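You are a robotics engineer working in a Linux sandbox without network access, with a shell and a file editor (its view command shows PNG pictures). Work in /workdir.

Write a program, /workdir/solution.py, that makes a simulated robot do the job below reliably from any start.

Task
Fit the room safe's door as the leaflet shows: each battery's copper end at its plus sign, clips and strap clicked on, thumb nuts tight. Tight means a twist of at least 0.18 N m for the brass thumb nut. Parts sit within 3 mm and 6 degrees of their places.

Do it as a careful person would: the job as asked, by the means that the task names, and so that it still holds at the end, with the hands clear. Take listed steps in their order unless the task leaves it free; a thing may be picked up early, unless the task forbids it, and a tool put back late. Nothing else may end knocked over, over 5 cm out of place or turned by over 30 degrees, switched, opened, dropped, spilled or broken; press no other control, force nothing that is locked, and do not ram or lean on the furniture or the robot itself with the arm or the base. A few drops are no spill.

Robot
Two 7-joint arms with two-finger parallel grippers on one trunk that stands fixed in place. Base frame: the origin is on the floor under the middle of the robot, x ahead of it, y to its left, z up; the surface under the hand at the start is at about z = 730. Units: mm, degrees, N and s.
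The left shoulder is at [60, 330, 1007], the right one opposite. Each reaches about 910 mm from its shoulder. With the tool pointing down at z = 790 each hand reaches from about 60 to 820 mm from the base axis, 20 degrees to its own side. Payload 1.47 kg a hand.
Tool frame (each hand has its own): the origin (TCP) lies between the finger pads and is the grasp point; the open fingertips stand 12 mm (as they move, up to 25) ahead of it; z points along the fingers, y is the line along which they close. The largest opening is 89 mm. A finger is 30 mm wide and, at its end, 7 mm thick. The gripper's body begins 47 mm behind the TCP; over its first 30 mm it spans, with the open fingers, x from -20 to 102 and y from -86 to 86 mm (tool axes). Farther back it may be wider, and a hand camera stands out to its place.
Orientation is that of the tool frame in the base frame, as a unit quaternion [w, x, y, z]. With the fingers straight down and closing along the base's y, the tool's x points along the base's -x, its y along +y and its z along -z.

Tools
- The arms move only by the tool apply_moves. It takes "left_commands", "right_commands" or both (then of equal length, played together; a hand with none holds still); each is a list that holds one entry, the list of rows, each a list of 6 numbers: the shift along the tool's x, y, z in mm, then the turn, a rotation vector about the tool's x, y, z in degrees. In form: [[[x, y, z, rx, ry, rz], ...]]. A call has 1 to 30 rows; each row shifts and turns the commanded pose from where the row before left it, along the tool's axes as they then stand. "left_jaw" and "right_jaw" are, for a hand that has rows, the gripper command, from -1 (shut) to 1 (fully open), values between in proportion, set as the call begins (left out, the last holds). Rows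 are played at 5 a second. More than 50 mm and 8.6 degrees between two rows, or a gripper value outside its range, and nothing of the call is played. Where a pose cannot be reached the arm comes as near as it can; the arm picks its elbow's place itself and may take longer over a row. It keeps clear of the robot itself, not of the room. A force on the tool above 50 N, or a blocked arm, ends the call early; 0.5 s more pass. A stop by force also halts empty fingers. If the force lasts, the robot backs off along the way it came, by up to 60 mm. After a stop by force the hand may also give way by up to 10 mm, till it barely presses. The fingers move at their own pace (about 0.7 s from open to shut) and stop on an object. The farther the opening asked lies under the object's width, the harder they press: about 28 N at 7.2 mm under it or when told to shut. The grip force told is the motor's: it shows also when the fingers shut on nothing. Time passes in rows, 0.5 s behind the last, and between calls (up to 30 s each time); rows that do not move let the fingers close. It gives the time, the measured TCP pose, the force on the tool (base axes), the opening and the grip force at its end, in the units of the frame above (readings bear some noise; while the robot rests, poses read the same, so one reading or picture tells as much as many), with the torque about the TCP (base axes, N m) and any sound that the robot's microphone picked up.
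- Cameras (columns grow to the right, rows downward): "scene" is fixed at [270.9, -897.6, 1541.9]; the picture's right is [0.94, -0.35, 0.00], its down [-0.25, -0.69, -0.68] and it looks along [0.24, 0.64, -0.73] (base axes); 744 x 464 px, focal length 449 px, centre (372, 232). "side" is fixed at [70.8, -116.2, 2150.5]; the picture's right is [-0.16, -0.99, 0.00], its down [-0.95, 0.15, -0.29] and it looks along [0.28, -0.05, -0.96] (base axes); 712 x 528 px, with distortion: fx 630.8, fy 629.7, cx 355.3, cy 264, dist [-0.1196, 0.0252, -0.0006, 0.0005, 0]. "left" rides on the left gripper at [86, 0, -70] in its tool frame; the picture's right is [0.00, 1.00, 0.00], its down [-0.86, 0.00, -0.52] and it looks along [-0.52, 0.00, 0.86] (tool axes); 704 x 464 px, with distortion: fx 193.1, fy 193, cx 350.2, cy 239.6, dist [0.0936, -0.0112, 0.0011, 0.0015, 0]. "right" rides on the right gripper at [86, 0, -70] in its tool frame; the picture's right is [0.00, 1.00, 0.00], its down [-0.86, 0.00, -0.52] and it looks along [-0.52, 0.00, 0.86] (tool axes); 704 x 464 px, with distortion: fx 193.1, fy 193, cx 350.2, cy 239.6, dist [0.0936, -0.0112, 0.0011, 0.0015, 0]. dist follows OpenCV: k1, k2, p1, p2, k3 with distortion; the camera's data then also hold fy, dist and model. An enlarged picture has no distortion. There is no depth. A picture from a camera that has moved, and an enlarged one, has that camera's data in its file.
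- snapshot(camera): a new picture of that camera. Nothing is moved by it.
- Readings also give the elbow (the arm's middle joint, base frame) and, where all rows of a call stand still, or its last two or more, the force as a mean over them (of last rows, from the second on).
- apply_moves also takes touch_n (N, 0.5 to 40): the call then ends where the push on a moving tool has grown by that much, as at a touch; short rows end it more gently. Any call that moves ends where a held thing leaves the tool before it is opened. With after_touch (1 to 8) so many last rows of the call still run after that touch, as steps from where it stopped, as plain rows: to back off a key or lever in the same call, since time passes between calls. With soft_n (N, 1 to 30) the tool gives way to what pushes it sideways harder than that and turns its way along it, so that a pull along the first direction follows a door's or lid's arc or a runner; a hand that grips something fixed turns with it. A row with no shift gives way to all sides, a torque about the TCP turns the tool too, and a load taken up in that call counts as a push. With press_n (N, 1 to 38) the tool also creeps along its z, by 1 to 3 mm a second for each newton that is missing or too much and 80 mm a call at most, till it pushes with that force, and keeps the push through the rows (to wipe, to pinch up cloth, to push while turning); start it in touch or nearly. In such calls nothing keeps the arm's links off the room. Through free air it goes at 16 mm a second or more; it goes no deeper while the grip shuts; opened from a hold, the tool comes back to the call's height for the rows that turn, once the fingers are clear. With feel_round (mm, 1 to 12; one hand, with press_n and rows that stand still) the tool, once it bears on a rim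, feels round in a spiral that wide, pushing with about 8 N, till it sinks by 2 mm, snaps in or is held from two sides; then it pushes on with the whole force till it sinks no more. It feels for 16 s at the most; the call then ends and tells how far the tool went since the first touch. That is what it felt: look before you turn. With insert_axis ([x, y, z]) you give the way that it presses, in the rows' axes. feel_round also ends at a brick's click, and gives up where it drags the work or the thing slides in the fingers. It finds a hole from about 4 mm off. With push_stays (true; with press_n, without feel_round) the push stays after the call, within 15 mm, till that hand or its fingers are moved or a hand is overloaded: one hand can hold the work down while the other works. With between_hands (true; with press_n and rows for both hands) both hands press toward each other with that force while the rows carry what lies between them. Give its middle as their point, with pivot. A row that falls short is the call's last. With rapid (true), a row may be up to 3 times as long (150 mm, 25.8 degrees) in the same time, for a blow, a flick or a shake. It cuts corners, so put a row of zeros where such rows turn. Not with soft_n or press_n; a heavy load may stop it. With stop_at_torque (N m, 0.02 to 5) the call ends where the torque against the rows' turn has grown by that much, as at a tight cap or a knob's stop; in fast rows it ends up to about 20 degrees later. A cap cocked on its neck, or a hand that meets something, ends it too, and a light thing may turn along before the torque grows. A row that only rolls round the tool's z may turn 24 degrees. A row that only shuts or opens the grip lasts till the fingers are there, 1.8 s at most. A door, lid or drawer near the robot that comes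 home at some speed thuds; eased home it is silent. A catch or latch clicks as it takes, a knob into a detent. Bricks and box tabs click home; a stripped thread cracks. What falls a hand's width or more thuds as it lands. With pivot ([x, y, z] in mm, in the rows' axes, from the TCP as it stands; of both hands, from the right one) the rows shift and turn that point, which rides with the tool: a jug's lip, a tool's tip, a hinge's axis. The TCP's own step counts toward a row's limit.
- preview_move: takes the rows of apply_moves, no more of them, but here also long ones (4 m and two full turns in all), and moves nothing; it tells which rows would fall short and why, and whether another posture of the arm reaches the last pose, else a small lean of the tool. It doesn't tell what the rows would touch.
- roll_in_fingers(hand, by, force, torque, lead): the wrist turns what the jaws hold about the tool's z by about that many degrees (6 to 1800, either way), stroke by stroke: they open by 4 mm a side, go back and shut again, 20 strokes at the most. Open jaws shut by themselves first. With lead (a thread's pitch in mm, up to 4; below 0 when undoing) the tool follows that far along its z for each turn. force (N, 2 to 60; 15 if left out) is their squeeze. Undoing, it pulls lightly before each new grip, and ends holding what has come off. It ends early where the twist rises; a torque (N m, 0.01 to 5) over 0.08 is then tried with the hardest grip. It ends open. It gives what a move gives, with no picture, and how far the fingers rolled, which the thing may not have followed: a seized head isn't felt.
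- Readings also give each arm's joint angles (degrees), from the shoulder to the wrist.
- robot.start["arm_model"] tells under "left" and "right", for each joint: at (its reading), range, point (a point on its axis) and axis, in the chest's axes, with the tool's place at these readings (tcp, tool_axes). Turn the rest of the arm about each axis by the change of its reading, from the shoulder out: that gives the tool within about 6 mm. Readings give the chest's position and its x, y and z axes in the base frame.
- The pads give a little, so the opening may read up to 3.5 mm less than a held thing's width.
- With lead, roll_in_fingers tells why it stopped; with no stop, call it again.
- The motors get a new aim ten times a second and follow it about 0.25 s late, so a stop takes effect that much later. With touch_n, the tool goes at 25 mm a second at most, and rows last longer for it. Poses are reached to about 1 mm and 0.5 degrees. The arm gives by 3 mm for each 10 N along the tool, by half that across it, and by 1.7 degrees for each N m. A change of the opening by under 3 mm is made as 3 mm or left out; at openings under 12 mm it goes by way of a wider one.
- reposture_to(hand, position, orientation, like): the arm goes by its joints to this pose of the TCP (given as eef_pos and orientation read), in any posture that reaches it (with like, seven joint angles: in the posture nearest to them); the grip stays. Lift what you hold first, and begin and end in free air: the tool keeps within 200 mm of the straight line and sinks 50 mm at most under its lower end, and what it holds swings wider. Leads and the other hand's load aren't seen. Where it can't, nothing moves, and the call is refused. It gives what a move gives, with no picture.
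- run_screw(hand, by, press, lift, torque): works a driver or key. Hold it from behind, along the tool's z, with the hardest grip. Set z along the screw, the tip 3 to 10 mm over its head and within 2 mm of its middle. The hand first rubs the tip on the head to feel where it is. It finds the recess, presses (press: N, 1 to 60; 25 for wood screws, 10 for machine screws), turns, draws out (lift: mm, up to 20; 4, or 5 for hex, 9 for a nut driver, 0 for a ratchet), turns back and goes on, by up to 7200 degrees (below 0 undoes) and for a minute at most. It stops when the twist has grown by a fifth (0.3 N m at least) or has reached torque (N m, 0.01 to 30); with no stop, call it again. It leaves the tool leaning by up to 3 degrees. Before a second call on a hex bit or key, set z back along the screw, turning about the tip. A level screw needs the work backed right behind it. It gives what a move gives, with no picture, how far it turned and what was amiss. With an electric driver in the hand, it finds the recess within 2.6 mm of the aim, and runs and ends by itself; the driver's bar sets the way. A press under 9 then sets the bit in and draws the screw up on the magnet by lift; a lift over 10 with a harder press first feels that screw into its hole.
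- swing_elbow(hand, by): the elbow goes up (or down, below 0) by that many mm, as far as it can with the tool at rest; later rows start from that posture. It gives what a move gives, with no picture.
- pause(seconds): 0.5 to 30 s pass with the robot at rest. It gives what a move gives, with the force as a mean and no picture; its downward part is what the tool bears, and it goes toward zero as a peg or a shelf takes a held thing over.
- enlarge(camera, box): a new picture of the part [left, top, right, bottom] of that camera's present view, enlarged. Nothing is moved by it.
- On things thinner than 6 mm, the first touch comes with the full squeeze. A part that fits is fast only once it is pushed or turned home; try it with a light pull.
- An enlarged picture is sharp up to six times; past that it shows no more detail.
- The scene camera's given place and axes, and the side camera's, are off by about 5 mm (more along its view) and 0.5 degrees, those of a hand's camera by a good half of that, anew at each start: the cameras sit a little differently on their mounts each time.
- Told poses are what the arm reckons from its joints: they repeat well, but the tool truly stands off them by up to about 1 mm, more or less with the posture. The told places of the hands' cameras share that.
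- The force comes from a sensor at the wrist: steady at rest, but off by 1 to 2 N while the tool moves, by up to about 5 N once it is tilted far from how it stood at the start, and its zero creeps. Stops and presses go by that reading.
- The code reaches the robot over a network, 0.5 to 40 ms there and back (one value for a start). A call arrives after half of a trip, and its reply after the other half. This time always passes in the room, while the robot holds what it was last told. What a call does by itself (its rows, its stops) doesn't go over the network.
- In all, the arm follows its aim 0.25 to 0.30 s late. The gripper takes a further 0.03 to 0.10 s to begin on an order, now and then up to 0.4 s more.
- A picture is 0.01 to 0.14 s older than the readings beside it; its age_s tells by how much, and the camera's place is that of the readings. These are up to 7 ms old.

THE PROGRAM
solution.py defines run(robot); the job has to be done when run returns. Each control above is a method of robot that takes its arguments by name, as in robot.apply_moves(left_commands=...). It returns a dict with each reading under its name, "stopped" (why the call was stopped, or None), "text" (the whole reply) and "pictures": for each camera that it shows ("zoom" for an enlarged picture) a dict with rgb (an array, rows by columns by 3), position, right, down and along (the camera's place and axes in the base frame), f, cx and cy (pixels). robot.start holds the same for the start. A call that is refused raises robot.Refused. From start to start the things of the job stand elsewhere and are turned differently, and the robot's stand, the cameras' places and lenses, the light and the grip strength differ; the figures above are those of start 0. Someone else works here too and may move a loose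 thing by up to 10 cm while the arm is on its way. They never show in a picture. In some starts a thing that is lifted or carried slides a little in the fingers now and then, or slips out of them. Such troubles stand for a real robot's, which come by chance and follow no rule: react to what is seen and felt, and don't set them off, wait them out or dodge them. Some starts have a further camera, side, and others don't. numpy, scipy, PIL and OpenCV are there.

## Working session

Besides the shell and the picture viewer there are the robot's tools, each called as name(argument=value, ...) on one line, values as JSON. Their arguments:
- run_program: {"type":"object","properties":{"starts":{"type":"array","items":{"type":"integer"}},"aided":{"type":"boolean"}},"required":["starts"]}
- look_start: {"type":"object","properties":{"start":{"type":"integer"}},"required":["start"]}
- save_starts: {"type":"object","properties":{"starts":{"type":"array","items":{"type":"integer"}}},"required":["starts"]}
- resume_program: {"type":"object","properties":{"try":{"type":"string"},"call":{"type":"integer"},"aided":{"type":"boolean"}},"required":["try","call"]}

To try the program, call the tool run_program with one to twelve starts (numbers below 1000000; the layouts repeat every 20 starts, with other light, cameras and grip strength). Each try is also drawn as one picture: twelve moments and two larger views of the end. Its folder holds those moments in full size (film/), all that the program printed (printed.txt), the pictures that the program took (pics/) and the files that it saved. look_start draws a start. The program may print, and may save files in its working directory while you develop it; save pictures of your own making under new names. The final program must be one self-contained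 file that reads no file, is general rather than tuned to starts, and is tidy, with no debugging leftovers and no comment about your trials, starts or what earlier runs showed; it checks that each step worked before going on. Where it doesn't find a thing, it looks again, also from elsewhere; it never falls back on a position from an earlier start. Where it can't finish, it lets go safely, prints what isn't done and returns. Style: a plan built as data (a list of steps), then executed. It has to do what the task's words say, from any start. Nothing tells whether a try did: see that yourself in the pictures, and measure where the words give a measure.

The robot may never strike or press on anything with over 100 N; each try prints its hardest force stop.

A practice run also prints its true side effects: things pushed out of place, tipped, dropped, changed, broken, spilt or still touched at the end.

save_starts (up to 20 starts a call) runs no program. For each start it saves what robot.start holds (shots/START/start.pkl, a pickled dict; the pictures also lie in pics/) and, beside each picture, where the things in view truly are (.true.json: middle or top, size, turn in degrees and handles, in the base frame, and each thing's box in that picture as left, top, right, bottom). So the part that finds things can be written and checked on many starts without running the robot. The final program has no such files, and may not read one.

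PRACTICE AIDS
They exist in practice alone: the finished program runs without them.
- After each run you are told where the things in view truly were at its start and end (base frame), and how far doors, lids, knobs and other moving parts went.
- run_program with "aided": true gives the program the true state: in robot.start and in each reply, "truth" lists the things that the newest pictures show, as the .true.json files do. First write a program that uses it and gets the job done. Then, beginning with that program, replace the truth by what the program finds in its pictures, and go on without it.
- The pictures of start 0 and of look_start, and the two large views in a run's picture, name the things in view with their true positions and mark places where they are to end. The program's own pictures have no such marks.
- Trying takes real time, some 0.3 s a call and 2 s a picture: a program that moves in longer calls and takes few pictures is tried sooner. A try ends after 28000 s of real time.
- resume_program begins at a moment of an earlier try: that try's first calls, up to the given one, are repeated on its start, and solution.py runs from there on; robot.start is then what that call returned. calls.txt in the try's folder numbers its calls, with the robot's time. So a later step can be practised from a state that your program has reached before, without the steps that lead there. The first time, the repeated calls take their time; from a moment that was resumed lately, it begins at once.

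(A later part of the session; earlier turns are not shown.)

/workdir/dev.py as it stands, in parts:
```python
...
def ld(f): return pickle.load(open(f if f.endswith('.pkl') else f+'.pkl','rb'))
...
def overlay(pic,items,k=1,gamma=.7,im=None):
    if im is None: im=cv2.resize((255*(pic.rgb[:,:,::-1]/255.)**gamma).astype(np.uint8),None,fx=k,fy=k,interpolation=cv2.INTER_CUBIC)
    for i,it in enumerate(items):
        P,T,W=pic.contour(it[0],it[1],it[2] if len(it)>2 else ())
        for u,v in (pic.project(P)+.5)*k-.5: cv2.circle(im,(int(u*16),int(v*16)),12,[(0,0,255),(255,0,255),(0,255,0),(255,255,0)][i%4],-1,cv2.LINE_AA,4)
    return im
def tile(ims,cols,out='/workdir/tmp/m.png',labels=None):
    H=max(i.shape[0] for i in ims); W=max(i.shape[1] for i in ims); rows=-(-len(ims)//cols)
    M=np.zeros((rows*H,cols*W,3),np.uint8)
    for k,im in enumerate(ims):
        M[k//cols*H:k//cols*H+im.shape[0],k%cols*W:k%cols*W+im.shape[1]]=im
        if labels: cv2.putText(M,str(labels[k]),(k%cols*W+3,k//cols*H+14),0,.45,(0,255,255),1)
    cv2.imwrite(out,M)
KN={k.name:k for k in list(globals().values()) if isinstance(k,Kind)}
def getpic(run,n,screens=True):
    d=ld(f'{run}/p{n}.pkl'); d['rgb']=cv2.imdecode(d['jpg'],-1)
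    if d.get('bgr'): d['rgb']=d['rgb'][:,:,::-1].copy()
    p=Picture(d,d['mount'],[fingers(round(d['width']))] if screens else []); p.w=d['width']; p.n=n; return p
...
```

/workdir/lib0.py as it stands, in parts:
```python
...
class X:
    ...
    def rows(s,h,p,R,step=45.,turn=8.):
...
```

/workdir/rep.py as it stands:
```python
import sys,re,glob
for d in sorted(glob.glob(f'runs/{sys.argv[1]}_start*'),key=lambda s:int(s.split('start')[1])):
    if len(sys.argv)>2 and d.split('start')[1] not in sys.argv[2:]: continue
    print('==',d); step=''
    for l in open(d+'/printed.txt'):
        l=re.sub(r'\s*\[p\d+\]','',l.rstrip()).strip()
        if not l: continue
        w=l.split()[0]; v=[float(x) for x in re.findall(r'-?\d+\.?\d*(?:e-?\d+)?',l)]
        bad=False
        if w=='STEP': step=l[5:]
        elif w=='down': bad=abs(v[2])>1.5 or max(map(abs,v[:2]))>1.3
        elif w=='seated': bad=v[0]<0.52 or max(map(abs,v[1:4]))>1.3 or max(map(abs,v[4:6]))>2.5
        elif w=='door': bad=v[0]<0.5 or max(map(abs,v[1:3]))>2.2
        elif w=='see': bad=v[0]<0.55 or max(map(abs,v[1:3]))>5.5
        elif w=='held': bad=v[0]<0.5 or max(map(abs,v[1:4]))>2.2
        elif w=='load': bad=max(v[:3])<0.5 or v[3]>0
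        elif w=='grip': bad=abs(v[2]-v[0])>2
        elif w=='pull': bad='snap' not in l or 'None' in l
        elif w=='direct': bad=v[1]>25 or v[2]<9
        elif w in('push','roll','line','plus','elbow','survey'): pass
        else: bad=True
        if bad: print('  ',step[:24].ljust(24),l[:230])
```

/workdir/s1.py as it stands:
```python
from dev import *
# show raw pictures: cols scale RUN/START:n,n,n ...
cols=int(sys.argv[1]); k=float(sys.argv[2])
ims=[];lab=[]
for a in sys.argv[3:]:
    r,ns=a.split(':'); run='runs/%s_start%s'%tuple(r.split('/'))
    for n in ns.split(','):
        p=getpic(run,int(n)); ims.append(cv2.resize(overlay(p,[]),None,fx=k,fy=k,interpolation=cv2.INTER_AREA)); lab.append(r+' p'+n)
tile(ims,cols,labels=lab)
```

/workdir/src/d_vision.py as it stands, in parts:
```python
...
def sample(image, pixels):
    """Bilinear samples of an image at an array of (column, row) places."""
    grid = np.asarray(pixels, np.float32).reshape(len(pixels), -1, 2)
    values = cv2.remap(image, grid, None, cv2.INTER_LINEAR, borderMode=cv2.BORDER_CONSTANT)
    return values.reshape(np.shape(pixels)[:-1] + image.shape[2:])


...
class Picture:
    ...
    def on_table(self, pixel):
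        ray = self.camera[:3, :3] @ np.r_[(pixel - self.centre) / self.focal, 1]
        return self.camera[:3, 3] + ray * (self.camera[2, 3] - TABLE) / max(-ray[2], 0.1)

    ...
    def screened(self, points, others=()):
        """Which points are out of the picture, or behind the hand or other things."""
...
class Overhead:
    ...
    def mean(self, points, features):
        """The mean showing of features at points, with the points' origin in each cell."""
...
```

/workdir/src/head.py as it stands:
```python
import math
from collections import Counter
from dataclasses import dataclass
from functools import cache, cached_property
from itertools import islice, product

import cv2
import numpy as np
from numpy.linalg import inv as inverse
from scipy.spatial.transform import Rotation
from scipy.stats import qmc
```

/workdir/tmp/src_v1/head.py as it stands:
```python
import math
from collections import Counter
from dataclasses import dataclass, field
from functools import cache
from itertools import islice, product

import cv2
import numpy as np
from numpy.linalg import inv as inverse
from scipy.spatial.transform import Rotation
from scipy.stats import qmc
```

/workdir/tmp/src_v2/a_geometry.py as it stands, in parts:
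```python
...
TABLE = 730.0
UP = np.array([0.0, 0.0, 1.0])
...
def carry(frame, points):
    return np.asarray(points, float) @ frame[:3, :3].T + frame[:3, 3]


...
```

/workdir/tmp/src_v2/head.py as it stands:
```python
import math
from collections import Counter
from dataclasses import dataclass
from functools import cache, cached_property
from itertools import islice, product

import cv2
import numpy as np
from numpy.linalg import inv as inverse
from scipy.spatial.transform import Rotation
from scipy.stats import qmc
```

```bash
cd /workdir; cp -r src tmp/src_v3; python rep.py 017 | cut -c1-210 | grep -v "ferry" | head -150
```

```text
== runs/017_start1
   first clip 97.3          see clip 0.0 [ 0.21  0.93 -0.  ] [-0.    0.   -0.04]
   first clip 97.3          first clip: the clip isn't where it was
   first clip 101.1         identify clip [(0.73, array([ 304., -554.,  738.]), 0), (0.73, array([ 304., -554.,  738.]), 0), (0.6, array([ 304., -553.,  737.]), 180), (0.6, array([ 304., -553.,  737.]), 180)]
   first clip 101.1         identify clip [(0.83, array([ 304., -554.,  738.]), 0), (0.83, array([ 304., -554.,  738.]), 0), (0.54, array([ 304., -554.,  738.]), 90), (0.52, array([ 304., -554.,  738.]), 180)]
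   first clip 101.1         down [ 0.37 -0.3   1.61] [0.4, 0.2, 1.0]
   motor 204.0              held 0.48 moved [-0.19 -0.15 -0.06] [-0.  -0.   0.6]
   motor 204.0              seated 0.62 [ 0.15  0.37 -0.02] [ 0.4   2.9  -0.08]
   large gear 245.1         see large gear 0.52 [-0.78 -0.62  0.43] [ 0.01 -0.01  2.69]
   battery 4 350.6          direct left 50 0 5 13.7 [ 539.09 -128.22  741.54] 0.0
   battery strap 378.1      battery strap: the right arm didn't get there (stopped in row 7 (right hand): the held thing left the tool; the commanded pose is now the measured one)
   battery strap 396.1      identify strap [(0.79, array([500., 105., 732.]), 11), (0.74, array([497., 106., 739.]), 178), (0.74, array([497., 106., 739.]), 178), (0.74, array([500., 105., 732.]), 13)]
   battery strap 396.1      identify strap [(0.16, array([503.,  85., 739.]), 90), (0.13, array([503., 107., 737.]), 180), (0.12, array([498., 107., 736.]), 0), (0.11, array([493., 105., 737.]), 180)]
   battery strap 396.1      identify strap [(0.02, array([502., 106., 736.]), 180), (0.02, array([502., 106., 736.]), 180), (0.02, array([503.,  97., 739.]), 90), (0.02, array([484., 102., 737.]), 180)]
   battery strap 396.1      identify strap [(0.34, array([522., -95., 757.]), 81), (0.3, array([ 521., -115.,  762.]), 7), (0.23, array([ 519., -110.,  765.]), 91), (0.22, array([ 521., -105.,  770.]), 90)]
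   battery strap 396.1      identify strap [(0.33, array([524., -90., 747.]), 7), (0.27, array([539., -94., 740.]), 3), (0.25, array([517., -91., 748.]), 8), (0.22, array([ 524., -105.,  758.]), 15)]
   battery strap 396.1      see strap 0.5 [ 0.69  1.68 -0.19] [ 0.27  0.27 -0.11]
   battery strap 396.1      grip 18 9 7.7 0.0 [0.0, 0.0, -0.4] [-0.8, 33.7, 33.5, 110.5, -32.3, 49.4, 48.9]
   battery strap 396.1      battery strap: the fingers didn't close on the strap
   battery strap 495.2      identify strap [(0.27, array([527., -88., 773.]), 92), (0.25, array([519., -91., 734.]), 11), (0.23, array([520., -89., 773.]), 92), (0.21, array([523., -79., 754.]), 106)]
   battery strap 495.2      identify strap [(0.02, array([502., 107., 738.]), 180), (0.02, array([502., 107., 738.]), 180), (0.02, array([489., 104., 738.]), 180), (0.02, array([500., 107., 739.]), 90)]
   battery strap 495.2      identify strap [(0.3, array([ 521., -115.,  761.]), 6), (0.24, array([ 518., -104.,  769.]), 89), (0.23, array([ 519., -109.,  764.]), 91), (0.23, array([ 520., -100.,  764.]), 89)]
   battery strap 495.2      identify strap [(0.27, array([ 503., -102.,  746.]), 110), (0.22, array([ 524., -108.,  758.]), 14), (0.21, array([ 524., -106.,  768.]), 164), (0.18, array([520., -93., 760.]), 83)]
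   battery strap 495.2      identify strap [(0.18, array([401., -84., 756.]), 75), (0.16, array([329., -86., 746.]), 84), (0.16, array([340., -89., 761.]), 85), (0.14, array([356., -90., 763.]), 90)]
   battery strap 495.2      identify strap [(0.02, array([502., 106., 736.]), 180), (0.02, array([502., 106., 736.]), 180), (0.02, array([498., 106., 740.]), 90), (0.02, array([506.,  98., 740.]), 90)]
   battery strap 495.2      identify strap [(0.3, array([ 522., -115.,  761.]), 7), (0.27, array([514., -94., 756.]), 81), (0.25, array([527., -82., 756.]), 95), (0.25, array([ 518., -104.,  770.]), 90)]
   battery strap 495.2      identify strap [(0.17, array([394., -85., 756.]), 76), (0.17, array([ 268., -177.,  752.]), 88), (0.15, array([335., -87., 756.]), 76), (0.13, array([341., -90., 761.]), 88)]
   battery strap 495.2      battery strap: no strap is to be found
   battery strap 661.2      identify strap [(0.31, array([519., -89., 747.]), 3), (0.27, array([527., -88., 772.]), 92), (0.23, array([520., -89., 773.]), 92), (0.22, array([539.,  18., 747.]), 96)]
   battery strap 661.2      identify strap [(0.23, array([513., -90., 747.]), 7), (0.19, array([523., -81., 759.]), 90), (0.19, array([527., -77., 752.]), 87), (0.15, array([524., -78., 755.]), 77)]
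   battery strap 661.2      identify strap [(0.02, array([502., 106., 737.]), 180), (0.02, array([502., 106., 737.]), 180), (0.02, array([502., 106., 737.]), 0), (0.02, array([498., 106., 740.]), 90)]
   battery strap 661.2      identify strap [(0.34, array([521., -94., 757.]), 81), (0.3, array([ 522., -115.,  761.]), 7), (0.26, array([514., -93., 756.]), 89), (0.24, array([ 519., -110.,  765.]), 91)]
   battery strap 661.2      identify strap [(0.25, array([518., -91., 748.]), 8), (0.19, array([527., -78., 752.]), 89), (0.18, array([ 523., -107.,  761.]), 5), (0.18, array([524., -79., 756.]), 79)]
   battery strap 661.2      identify strap [(0.24, array([ 262., -214.,  769.]), 108), (0.24, array([ 261., -223.,  769.]), 109), (0.19, array([ 267., -177.,  751.]), 87), (0.18, array([394., -85., 756.]), 75)]
   battery strap 661.2      identify strap [(0.02, array([502., 107., 737.]), 180), (0.02, array([502., 107., 737.]), 180), (0.02, array([498., 106., 740.]), 90), (0.02, array([506.,  98., 740.]), 90)]
   battery strap 661.2      identify strap [(0.34, array([522., -94., 757.]), 81), (0.34, array([520., -95., 758.]), 82), (0.29, array([ 521., -115.,  762.]), 7), (0.28, array([514., -93., 756.]), 89)]
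   battery strap 661.2      identify strap [(0.2, array([ 525., -105.,  757.]), 15), (0.18, array([537., -90., 742.]), 178), (0.18, array([519., -92., 735.]), 7), (0.15, array([ 526., -104.,  756.]), 2)]
   battery strap 661.2      identify strap [(0.29, array([ 261., -228.,  770.]), 107), (0.25, array([ 261., -220.,  770.]), 107), (0.2, array([ 258., -214.,  762.]), 110), (0.17, array([ 266., -177.,  750.]), 8
   battery strap 661.2      battery strap: no strap is to be found
   battery strap 661.2      Not done: battery strap, gear bridge, first thumb nut, second thumb nut
   battery strap 661.2      MEM 294 MB cpu 208
== runs/017_start2
   first locking bar 9.1    load 0.53 0.68 0.73 1 [-0.07 -0.04 -1.35] [-0.01  0.1  -0.12] 17.9
   second locking bar 79.2  load 0.4 0.37 0.47 0 [-0.  0.  0.] [0. 0. 0.] 17.9
   first clip 98.1          down [0.38 0.07 1.75] [-0.3, -0.6, 0.5]
   second clip 123.2        down [0.7  0.19 1.8 ] [-0.3, 1.0, 0.7]
   yoke 143.2               yoke: the right arm didn't get there (stopped in row 5 (right hand): the held thing left the tool; the commanded pose is now the measured one)
   yoke 151.7               identify yoke [(0.76, array([ 682., -543.,  738.]), 0), (0.76, array([ 682., -542.,  738.]), 0), (0.76, array([ 682., -542.,  738.]), 0), (0.76, array([ 682., -542.,  739.]), 0)]
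   yoke 151.7               identify yoke [(0.69, array([ 683., -542.,  739.]), 0), (0.69, array([ 683., -542.,  739.]), 0), (0.66, array([ 683., -542.,  739.]), 0), (0.66, array([ 683., -542.,  739.]), 0)]
   yoke 151.7               load 0.67 0.79 0.84 1 [ 0.01  0.32 -1.5 ] [-0.25 -0.   -0.11] 14.1
   key barrel 190.1         load 0.27 0.76 0.79 1 [-0.03 -0.07  2.27] [ 0.02 -0.04  0.  ] 21.6
   battery 1 285.6          see battery 0.89 [ 0.22  5.89 -0.2 ] [ 0.    0.   -0.28]
   battery 3 326.4          see battery 0.51 [-1.76 -2.57  0.01] [-0.   -0.    0.03]
   battery 3 326.4          grip 50 14 39.7 0.0 [0.2, 0.5, -0.2] [1.5, 34.0, 22.7, 110.2, -19.8, 39.7, -36.6]
   battery 3 326.4          battery 3: the fingers didn't close on the battery
   battery 3 340.8          identify battery [(0.72, array([629., 156., 738.]), 0), (0.72, array([629., 156., 738.]), 0), (0.72, array([629., 156., 738.]), 0), (0.67, array([630., 154., 736.]), 0)]
   battery 3 340.8          identify battery [(0.83, array([630., 156., 737.]), 0), (0.83, array([630., 156., 737.]), 0), (0.83, array([630., 156., 737.]), 0), (0.83, array([630., 156., 737.]), 0)]
   battery 4 376.1          load 0.24 0.89 0.92 1 [ 0.    0.09 -2.14] [0.   0.01 0.09] 49.9
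   battery strap 406.9      down [ 0.75 -0.01  1.85] [-0.1, 0.6, 0.6]
   gear bridge 443.5        down [ 1.39 -0.1   1.12] [-0.3, -0.1, 0.3]
   second thumb nut 632.0   The safe's door is fitted.
   second thumb nut 632.0   MEM 283 MB cpu 47
== runs/017_start4
   first locking bar 8.9    load 0.4 0.33 0.37 0 [-0.  0.  0.] [-0. -0.  0.] 18.0
   first locking bar 8.9    down [0.25 0.34 1.54] [-0.3, 0.0, -1.7]
   second locking bar 77.8  load 0.44 0.26 0.39 0 [0. 0. 0.] [-0.  0.  0.] 18.0
   first clip 98.7          down [ 0.29 -0.11  1.63] [-0.2, -0.1, 1.0]
   second clip 126.2        down [0.12 0.25 1.79] [-0.2, -0.2, 0.9]
   battery 2 298.6          battery 2: the right arm didn't get there (stopped in row 5 (right hand): the held thing left the tool; the commanded pose is now the measured one)
   battery 2 307.4          identify battery [(0.77, array([453., -32., 736.]), 1), (0.77, array([453., -32., 736.]), 1), (0.77, array([453., -32., 737.]), 0), (0.77, array([453., -32., 737.]), 0)]
   battery 2 307.4          identify battery [(0.8, array([453., -32., 737.]), 0), (0.8, array([453., -32., 737.]), 0), (0.8, array([453., -32., 737.]), 0), (0.8, array([453., -32., 737.]), 0)]
   battery strap 388.1      door 0.75 [ 0.98 -2.23  0.6 ] [-0.02 -0.07 -0.11] 730.8
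   second thumb nut 608.3   The safe's door is fitted.
   second thumb nut 608.3   MEM 278 MB cpu 46
== runs/017_start5
   second clip 121.2        down [-0.38 -0.11  2.74] [0.2, 1.0, 0.0]
   small gear 204.9         grip 27.6 14 23.2 17.0 [-0.1, -0.2, 0.5] [21.5, 68.6, 7.2, 46.8, -2.7, 56.0, 152.5]
   small gear 204.9         held 0.31 moved [ 0.23 -0.1  -0.09] [-0.   -0.    0.06]
   small gear 204.9         small gear: the small gear doesn't sit in the fingers as it should
   small gear 217.1         identify small gear [(0.47, array([736.,   2., 739.]), 0), (0.41, array([731.,   5., 743.]), 90), (0.41, array([733.,   2., 743.]), 90), (0.4, array([732.,   4., 739.]), 0)]
   small gear 217.1         identify small gear [(0.34, array([736.,   2., 738.]), 0), (0.34, array([736.,   2., 738.]), 0), (0.34, array([736.,   2., 738.]), 0), (0.26, array([737.,   6., 738.]), 0)]
   small gear 217.1         grip 27.6 14 23.2 16.8 [-0.5, 0.1, 2.7] [17.0, 69.3, 17.1, 47.1, -13.2, 56.7, 156.5]
   small gear 217.1         held 0.34 moved [ 0.05 -0.11  0.01] [0.   0.   0.14]
   small gear 217.1         small gear: the small gear doesn't sit in the fingers as it should
   small gear 246.1         identify small gear [(0.46, array([735.,   2., 739.]), 0), (0.46, array([735.,   2., 738.]), 0), (0.41, array([734.,   4., 743.]), 90), (0.38, array([728.,   6., 743.]), 90)]
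   small gear 246.1         identify small gear [(0.34, array([736.,   2., 739.]), 0), (0.34, array([736.,   2., 739.]), 0), (0.27, array([738.,   4., 739.]), 0), (0.26, array([733.,   3., 743.]), 90)]
   small gear 246.1         grip 27.6 14 23.2 16.3 [-0.4, -0.3, 3.0] [14.6, 69.4, 22.5, 48.3, -19.3, 56.3, 159.2]
   second thumb nut 647.1   The safe's door is fitted.
   second thumb nut 647.1   MEM 281 MB cpu 50
== runs/017_start8
   first locking bar 8.8    first locking bar: the right arm didn't get there (stopped in row 5 (right hand): the held thing left the tool; the commanded pose is now the measured one)
   first locking bar 70.0   identify locking bar [(0.73, array([ 342., -751.,  745.]), 0), (0.73, array([ 342., -751.,  745.]), 0), (0.73, array([ 342., -751.,  745.]), 0), (0.73, array([ 342., -752.,  745.]), 
   first locking bar 70.0   identify locking bar [(0.41, array([ 332., -744.,  745.]), 0), (0.41, array([ 332., -744.,  745.]), 0), (0.4, array([ 342., -744.,  739.]), 90), (0.39, array([ 354., -761.,  745.]), 
   second clip 151.8        down [0.85 0.2  1.71] [-0.1, -0.1, 0.8]
   yoke 177.0               down [ 0.52 -0.63 12.96] [-0.1, -0.1, 0.9]
   yoke 177.0               felt [ 1.42 -2.03  6.66] [0.4, 0.0, 1.2] ['time: 191.7', 'the right tool went since the first touch: [0.8, -1.5, -5.7]', 'stopped in row 3 (right hand): it sank and bears again, or i
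   yoke 177.0               load 0.53 0.66 0.83 2 [-0.07  0.68  0.56] [3.76 0.23 0.05] 14.0
   yoke 177.0               yoke: the yoke has slid in the fingers
   yoke 194.6               yoke: the right arm didn't get there (stopped in row 11 (right hand): the held thing left the tool; the commanded pose is now the measured one)
   yoke 200.1               identify yoke [(0.81, array([ 460., -445.,  739.]), 3), (0.81, array([ 460., -445.,  738.]), 0), (0.81, array([ 460., -445.,  739.]), 2), (0.48, array([ 440., -431.,  756.]), 114)]
   yoke 200.1               identify yoke [(0.83, array([ 460., -446.,  739.]), 0), (0.82, array([ 460., -446.,  739.]), 0), (0.82, array([ 460., -446.,  739.]), 0), (0.59, array([ 452., -445.,  739.]), 0)]
   yoke 200.1               down [ 0.79 -0.11 13.29] [0.6, 0.1, 0.5]
   yoke 200.1               felt [ 0.79 -1.51  6.89] [0.4, -0.3, 1.0] ['time: 239.3', 'the right tool went since the first touch: [-0.1, -1.2, -5.6]', 'stopped in row 3 (right hand): it sank and bears again, or
   yoke 200.1               down [ 0.88 -0.07  9.6 ] [0.6, -0.3, 1.1]
   yoke 200.1               felt [-1.42 -1.67 -0.6 ] [0.5, 0.0, 1.9] ['time: 250.6', 'the right tool went since the first touch: [-2.7, -1.5, -9.6]', 'stopped in row 3 (right hand): it sank and bears again, or 
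   yoke 200.1               seated 0.87 [-2.11 -1.54  0.32] [ 0.2  -0.32  0.89]
   key barrel 252.8         key barrel: the left arm didn't get there (stopped in row 5 (left hand): the held thing left the tool; the commanded pose is now the measured one)
   key barrel 266.4         identify key barrel [(0.81, array([570., 144., 743.]), 0), (0.81, array([570., 144., 743.]), 0), (0.81, array([570., 144., 743.]), 0), (0.81, array([570., 144., 743.]), 0)]
   key barrel 266.4         identify key barrel [(0.83, array([569., 143., 743.]), 0), (0.83, array([569., 143., 743.]), 0), (0.82, array([569., 143., 743.]), 0), (0.82, array([569., 143., 743.]), 0)]
   battery strap 466.9      down [ 0.12 -0.04  6.57] [0.6, -0.3, 0.7]
   battery strap 466.9      felt [ 0.02 -2.04  0.07] [0.3, 0.8, 0.2] ['time: 486.9', 'the right tool went since the first touch: [-0.4, -2.0, 0.3]', 'stopped in row 3 (right hand): it sank and bears again, or i
   second thumb nut 684.1   The safe's door is fitted.
   second thumb nut 684.1   MEM 287 MB cpu 58
== runs/017_start9
   second clip 131.2        down [ 0.06 -0.08  1.79] [0.1, 0.0, 0.5]
   motor 195.3              seated 0.77 [0.97 0.03 0.11] [0.11 3.19 0.43]
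   battery 1 289.9          door 0.82 [ 1.77 -2.31  0.79] [ 0.03 -0.03 -0.51] 730.0
   battery 4 356.4          down [-0.03 -0.47  1.93] [-0.5, 1.1, 3.3]
   battery strap 373.6      down [ 0.28 -0.57  7.61] [0.2, -0.1, 0.5]
   battery strap 373.6      felt [-1.82 -0.07 -0.59] [-0.1, 0.1, 2.0] ['time: 392.9', 'the left tool went since the first touch: [-2.2, 0.4, -8.2]', 'stopped in row 3 (left hand): it sank and bears again, or is
   gear bridge 407.3        down [ 1.32 -0.23  0.41] [0.1, 0.2, 1.2]
   second thumb nut 604.0   The safe's door is fitted.
   second thumb nut 604.0   MEM 284 MB cpu 39
== runs/017_start14
   first locking bar 9.6    door 0.81 [-2.41  0.1   0.11] [-0.02  0.04  0.1 ] 729.69
   first locking bar 9.6    down [0.09 0.06 8.6 ] [-0.4, 0.3, -2.1]
   first locking bar 9.6    felt [-0.91 -1.34  0.5 ] [0.1, 0.2, 0.7] ['time: 81.5', 'the right tool went since the first touch: [-0.9, -1.3, -7.8]', 'stopped in row 3 (right hand): it sank and bears again, or i
   second locking bar 83.9  down [ 0.11 -0.34  8.13] [-0.3, -0.4, -1.9]
   second locking bar 83.9  felt [-2.29  0.26  0.73] [0.2, -1.0, -2.0] ['time: 109.3', 'the right tool went since the first touch: [-2.7, 0.9, -0.4]', 'stopped in row 3 (right hand): it sank and bears again, or
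   first clip 111.7         down [-0.04 -0.36  1.51] [-0.6, -0.9, 0.8]
   battery 1 266.6          door 0.81 [2.47 0.44 0.06] [ 0.07 -0.05 -0.25] 729.07
   battery 3 309.4          see battery 0.87 [1.28 6.36 0.01] [ 0.    0.   -0.46]
   battery 3 309.4          battery 3: the fingers met something on their way to the battery
   battery 3 317.2          identify battery [(0.79, array([493.,  68., 737.]), 0), (0.79, array([493.,  68., 737.]), 0), (0.79, array([493.,  68., 737.]), 0), (0.54, array([497.,  68., 737.]), 0)]
   battery 3 317.2          gone strap [503.92  92.27 736.91] [0.033135016]
   battery 3 317.2          identify battery [(0.4, array([494.,  69., 737.]), 0), (0.18, array([493.,  77., 737.]), 0), (0.1, array([495.,  74., 737.]), 0), (0.08, array([495.,  64., 737.]), 0)]
   battery strap 367.2      identify strap [(0.7, array([508.,  93., 737.]), 0), (0.7, array([508.,  93., 737.]), 0), (0.53, array([509.,  91., 737.]), 180), (0.5, array([497.,  91., 737.]), 180)]
   battery strap 367.2      down [ 0.1  -0.15  1.67] [-0.3, -0.6, -0.1]
   second thumb nut 622.9   The safe's door is fitted.
   second thumb nut 622.9   MEM 273 MB cpu 54
== runs/017_start15
   first locking bar 9.3    see locking bar 0.47 [ 1.46 -3.81 -0.05] [-0.    0.   -0.04]
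   first locking bar 9.3    grip 18 14 8.4 0.0 [-0.1, 0.0, -0.3] [-22.8, 37.9, 23.8, 103.5, -21.5, 43.0, -100.1]
   first locking bar 9.3    first locking bar: the fingers didn't close on the locking bar
   first locking bar 69.0   identify locking bar [(0.64, array([ 603., -260.,  750.]), 2), (0.63, array([ 603., -261.,  751.]), 2), (0.53, array([ 704., -383.,  749.]), 5), (0.44, array([ 600., -269.,  762.]), 
   first locking bar 69.0   identify locking bar [(0.52, array([ 605., -259.,  745.]), 0), (0.51, array([ 599., -261.,  739.]), 90), (0.45, array([ 590., -240.,  739.]), 90), (0.43, array([ 609., -269.,  745.])
   first locking bar 69.0   down [ 0.1  -0.1   9.71] [0.0, -0.3, -1.9]
   first locking bar 69.0   felt [ 0.7  -0.9   2.21] [-0.2, -0.8, -2.0] ['time: 111.8', 'the right tool went since the first touch: [-0.4, -0.2, -6.8]', 'stopped in row 3 (right hand): it sank and bears again, 
   second locking bar 114.2 down [ 0.63  0.35 10.04] [-0.1, -0.3, -2.0]
   second locking bar 114.2 felt [ 0.33 -0.95  2.04] [1.4, -0.2, -2.3] ['time: 140.8', 'the right tool went since the first touch: [-0.8, -1.1, -7.5]', 'stopped in row 3 (right hand): it sank and bears again, o
```

```bash
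cd /workdir && python rep.py 017 15 | cut -c1-210 | grep -v "ferry" | tail -n +11; python s1.py 4 0.5 017/1:84,85,86,87,88,89,90,91 2>&1 | tail -3; grep -n -A8 "STEP battery strap 378" runs/017_start1/printed.txt | cut -c1-200; grep -n -B2 -A12 "STEP small gear 204" runs/017_start5/printed.txt | cut -c1-200
```

```text
   first clip 143.2         down [ 0.1  -0.9   2.41] [2.2, -2.2, -0.2]
   second clip 167.2        load 0.06 0.86 0.87 1 [ 0.01  0.   -2.16] [-0.    0.03  0.12] 33.6
   second clip 167.2        down [ 0.88 -0.71  1.7 ] [1.0, -0.2, 0.6]
   yoke 186.4               door 0.84 [ 2.3  -1.08 -0.17] [-0.05  0.05 -0.11] 728.48
   yoke 186.4               down [0.67 0.39 1.96] [0.1, -0.4, 0.3]
   key barrel 204.1         down [0.65 0.07 1.79] [0.2, -0.6, 0.2]
   motor 220.4              down [-0.74 -0.27  6.82] [0.5, -0.2, -0.2]
   motor 220.4              felt [0.06 1.83 2.02] [0.5, -0.8, -0.2] ['time: 241.6', 'the right tool went since the first touch: [-0.3, 1.3, 0.2]', 'stopped in row 3 (right hand): it sank and bears again, or is 
   motor 220.4              seated 0.85 [ 0.42 -0.44 -0.44] [ 0.17  2.81 -0.35]
   battery 3 368.0          battery 3: the right arm didn't get there (stopped in row 8 (right hand): the held thing left the tool; the commanded pose is now the measured one)
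   battery 3 378.2          identify battery [(0.81, array([452., -74., 737.]), 0), (0.81, array([452., -74., 737.]), 0), (0.8, array([451., -74., 738.]), 0), (0.8, array([451., -74., 738.]), 0)]
   battery 3 378.2          identify battery [(0.77, array([450., -75., 737.]), 0), (0.76, array([450., -75., 737.]), 0), (0.76, array([450., -75., 737.]), 0), (0.76, array([450., -75., 737.]), 0)]
   battery 3 378.2          down [-0.01  0.43  1.81] [-0.4, 0.3, 2.3]
   battery 4 448.8          down [ 0.8  -0.22  2.22] [0.8, 1.1, 5.1]
   battery strap 486.8      down [ 0.54 -0.16  1.55] [1.1, -0.2, -0.3]
   second thumb nut 712.2   The safe's door is fitted.
   second thumb nut 712.2   MEM 276 MB cpu 58
213:STEP battery strap 378.1
214- direct right 18 0 14 3.2 [ 541.7  -160.06  744.23] 0.0
215-  [p87]  see strap 0.75 [-0.67  0.46 -0.17] [-0.04 -0.   -0.32]
216-  grip 18 14 18.0 23.7 [0.1, 0.1, 0.0] [35.6, 51.8, 17.6, 76.2, -16.7, 54.5, 43.1]
217-  [p88]  held 0.56 moved [-0.44  0.31  0.32] [-0.09 -0.01 -0.32]
218-battery strap: the right arm didn't get there (stopped in row 7 (right hand): the held thing left the tool; the commanded pose is now the measured one)
219-STEP battery strap 396.1
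220-  [p89]  [p90]  identify strap [(0.79, array([500., 105., 732.]), 11), (0.74, array([497., 106., 739.]), 178), (0.74, array([497., 106., 739.]), 178), (0.74, array([500., 105., 732.]), 13)]
221-  [p91]  [p92]  identify strap [(0.16, array([503.,  85., 739.]), 90), (0.13, array([503., 107., 737.]), 180), (0.12, array([498., 107., 736.]), 0), (0.11, array([493., 105., 737.]), 180)]
110-  [p46]  door 0.81 [-0.16 -0.53  0.26] [ 0.   -0.03 -0.01] 729.85
111-  seated 0.64 [-0.19 -0.14 -0.23] [ 0.   -0.26  0.29]
112:STEP small gear 204.9
113- ferry left 27.6 10 14 53.1 [593.51 -64.18 730.  ] 0.0
114-  [p47]  see small gear 0.72 [ 0.88 -1.55  0.22] [0.   0.   7.65]
115-  grip 27.6 14 23.2 17.0 [-0.1, -0.2, 0.5] [21.5, 68.6, 7.2, 46.8, -2.7, 56.0, 152.5]
116-  [p48]  held 0.31 moved [ 0.23 -0.1  -0.09] [-0.   -0.    0.06]
117-small gear: the small gear doesn't sit in the fingers as it should
118-STEP small gear 217.1
119-  [p49]  identify small gear [(0.47, array([736.,   2., 739.]), 0), (0.41, array([731.,   5., 743.]), 90), (0.41, array([733.,   2., 743.]), 90), (0.4, array([732.,   4., 739.]), 0)]
120-  [p50]  [p51]  identify small gear [(0.34, array([736.,   2., 738.]), 0), (0.34, array([736.,   2., 738.]), 0), (0.34, array([736.,   2., 738.]), 0), (0.26, array([737.,   6., 738.]), 0)]
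121- ferry left 27.6 10 14 53.3 [593.51 -64.18 730.  ] 0.0
122-  [p52]  see small gear 0.7 [-0.32 -0.31  0.15] [ 0.   -0.    7.85]
123-  grip 27.6 14 23.2 16.8 [-0.5, 0.1, 2.7] [17.0, 69.3, 17.1, 47.1, -13.2, 56.7, 156.5]
124-  [p53]  held 0.34 moved [ 0.05 -0.11  0.01] [0.   0.   0.14]
```

```bash
cd /workdir && cat > s2.py <<'E'
from dev import *
# overlays of log entries by picture number: cols scale RUN/START:n,n
cols=int(sys.argv[1]); k=float(sys.argv[2]); ims=[];lab=[]
for a in sys.argv[3:]:
    r,ns=a.split(':'); run='runs/%s_start%s'%tuple(r.split('/')); L=ld(run+'/log.pkl')
    for n in ns.split(','):
        p=getpic(run,int(n)); es=[e for e in L if e['n']==int(n) and e['tag']!='search']
        ims.append(cv2.resize(overlay(p,[(KN[e['kind']].shape,e['frame']) for e in es]),None,fx=k,fy=k,interpolation=cv2.INTER_AREA)); lab.append(r+' p'+n+' '+','.join(e['tag'] for e in es))
tile(ims,cols,labels=lab)
E
python s2.py 3 0.66 017/1:88,89,90,91,92 017/5:47,48,50,51
```

```text
(no output)
```

View /workdir/tmp/m.png

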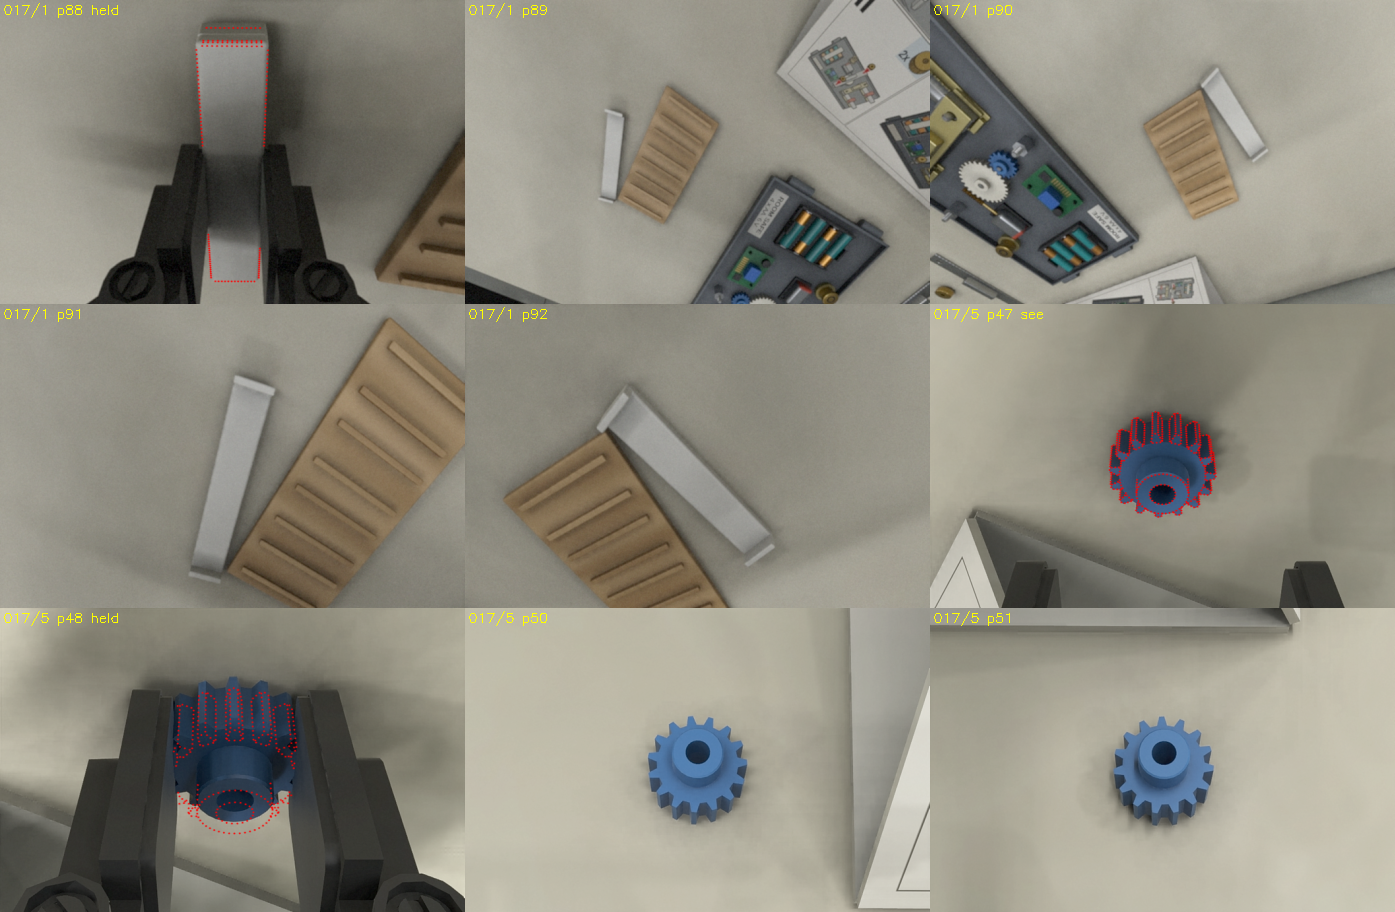

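```bash
cd /workdir && cat > s3.py <<'E'
from dev import *
for run in sys.argv[1:]:
    run='runs/%s_start%s'%tuple(run.split('/')); L=ld(run+'/log.pkl'); rows={'left':[],'right':[]}; seen=set()
    for e in L:
        if e['n'] in seen: continue
        seen.add(e['n']); d=ld(f"{run}/p{e['n']}.pkl"); p=getpic(run,e['n'])
        H,W=p.rgb.shape[:2]; pix=np.array([(u,v) for u in range(10,W,24) for v in range(10,H,24)],float)
        P=np.array([p.on_table(q) for q in pix])
        sol=[(KN[n].rough,f) for n,f in e['things']]+[(KN[e['kind']].rough,e['frame'])]
        free=~p.screened(P+UP*0.1,sol)&(P[:,0]>280)&(P[:,0]<750)&(abs(P[:,1]+250)<500)
        col=np.log(sample(cv2.blur(p.rgb,(5,5)),pix)+8.); t=np.c_[col[:,0]-col[:,1],col[:,2]-col[:,1],col[:,1]]
        D=e['things'][0][1]; eye=p.camera[:3,3]; Q=P+(eye-P)*(5/(eye[2]-TABLE)); q=carry(inverse(D),Q)
        sl=(abs(q[:,0]-30)<110)&(abs(q[:,1])<85)&~p.screened(Q+UP*1.5,sol)
        rows[d['hand']].append(np.r_[np.median(t[free],0) if free.sum()>25 else [np.nan]*3,np.median(t[sl],0) if sl.sum()>25 else [np.nan]*3,np.mean(col[:,1]),free.mean()])
    for h,r in rows.items():
        if len(r)<5: continue
        r=np.array(r); f=lambda c:' '.join('%5.2f'%x for x in np.nanpercentile(r[:,c],(2,50,98)))
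        print(run[5:],h[0],len(r),'| T r',f(0),'b',f(1),'L',f(2),'| S r',f(3),'b',f(4),'L',f(5))
E
OMP_NUM_THREADS=1 python s3.py 017/1 017/2 017/4 017/5 017/8 017/9 017/14 017/15 2>/dev/null
```

```text
017_start1 l 15 | T r -0.03 -0.02 -0.01 b -0.07 -0.05 -0.05 L  4.58  4.70  4.97 | S r -0.12 -0.10 -0.09 b  0.10  0.10  0.12 L  3.81  3.99  4.28
017_start1 r 85 | T r  0.02  0.02  0.03 b -0.13 -0.11 -0.10 L  4.30  4.80  4.95 | S r -0.06 -0.05 -0.04 b  0.04  0.05  0.07 L  3.76  4.11  4.36
017_start2 l 18 | T r  0.00  0.01  0.01 b -0.11 -0.10 -0.09 L  4.54  4.77  4.92 | S r -0.07 -0.07 -0.06 b  0.05  0.06  0.06 L  3.75  4.04  4.33
017_start2 r 80 | T r -0.05 -0.04 -0.04 b -0.10 -0.09 -0.06 L  4.40  4.71  5.28 | S r -0.13 -0.12 -0.11 b  0.05  0.07  0.08 L  3.72  4.04  4.35
017_start4 l 20 | T r -0.01  0.00  0.00 b -0.14 -0.12 -0.11 L  4.55  4.88  5.00 | S r -0.09 -0.08 -0.08 b  0.04  0.05  0.05 L  3.93  4.15  4.26
017_start4 r 75 | T r  0.00  0.01  0.02 b -0.11 -0.09 -0.07 L  4.38  4.81  5.26 | S r -0.07 -0.06 -0.05 b  0.05  0.07  0.07 L  3.76  4.22  4.47
017_start5 l 14 | T r  0.02  0.03  0.03 b -0.15 -0.13 -0.13 L  4.67  4.96  5.22 | S r   nan   nan   nan b   nan   nan   nan L   nan   nan   nan
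017_start5 r 91 | T r  0.00  0.00  0.01 b -0.13 -0.11 -0.10 L  4.25  4.74  5.02 | S r -0.08 -0.08 -0.06 b  0.03  0.05  0.06 L  3.72  4.11  4.52
017_start8 l 14 | T r  0.14  0.14  0.14 b -0.21 -0.21 -0.20 L  4.43  4.60  4.82 | S r  0.08  0.08  0.09 b -0.06 -0.05 -0.05 L  3.54  3.82  4.31
017_start8 r 95 | T r  0.01  0.02  0.02 b -0.13 -0.12 -0.11 L  4.30  4.75  4.95 | S r -0.06 -0.05 -0.04 b  0.00  0.04  0.05 L  3.74  4.03  4.39
017_start9 l 25 | T r  0.04  0.05  0.06 b -0.18 -0.16 -0.16 L  4.43  4.65  4.88 | S r -0.03 -0.02 -0.02 b -0.01  0.00  0.00 L  3.66  3.95  4.18
017_start9 r 66 | T r  0.06  0.07  0.08 b -0.22 -0.20 -0.17 L  4.31  4.69  5.25 | S r  0.00  0.00  0.01 b -0.06 -0.04 -0.03 L  3.72  4.09  4.47
017_start14 l 5 | T r  0.04  0.04  0.04 b -0.11 -0.11 -0.11 L  4.63  4.79  4.82 | S r -0.04 -0.04 -0.03 b  0.04  0.04  0.04 L  3.81  3.87  3.89
017_start14 r 93 | T r  0.03  0.04  0.05 b -0.14 -0.12 -0.09 L  4.33  4.74  5.27 | S r -0.04 -0.03 -0.02 b  0.00  0.03  0.04 L  3.58  4.03  4.34
017_start15 l 16 | T r  0.02  0.03  0.03 b -0.13 -0.13 -0.12 L  4.46  4.67  4.81 | S r -0.05 -0.05 -0.05 b  0.03  0.04  0.04 L  3.70  3.90  3.99
017_start15 r 91 | T r -0.01  0.00  0.00 b -0.14 -0.13 -0.10 L  4.39  4.77  5.27 | S r -0.09 -0.08 -0.07 b  0.00  0.03  0.04 L  3.71  4.15  4.42
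```

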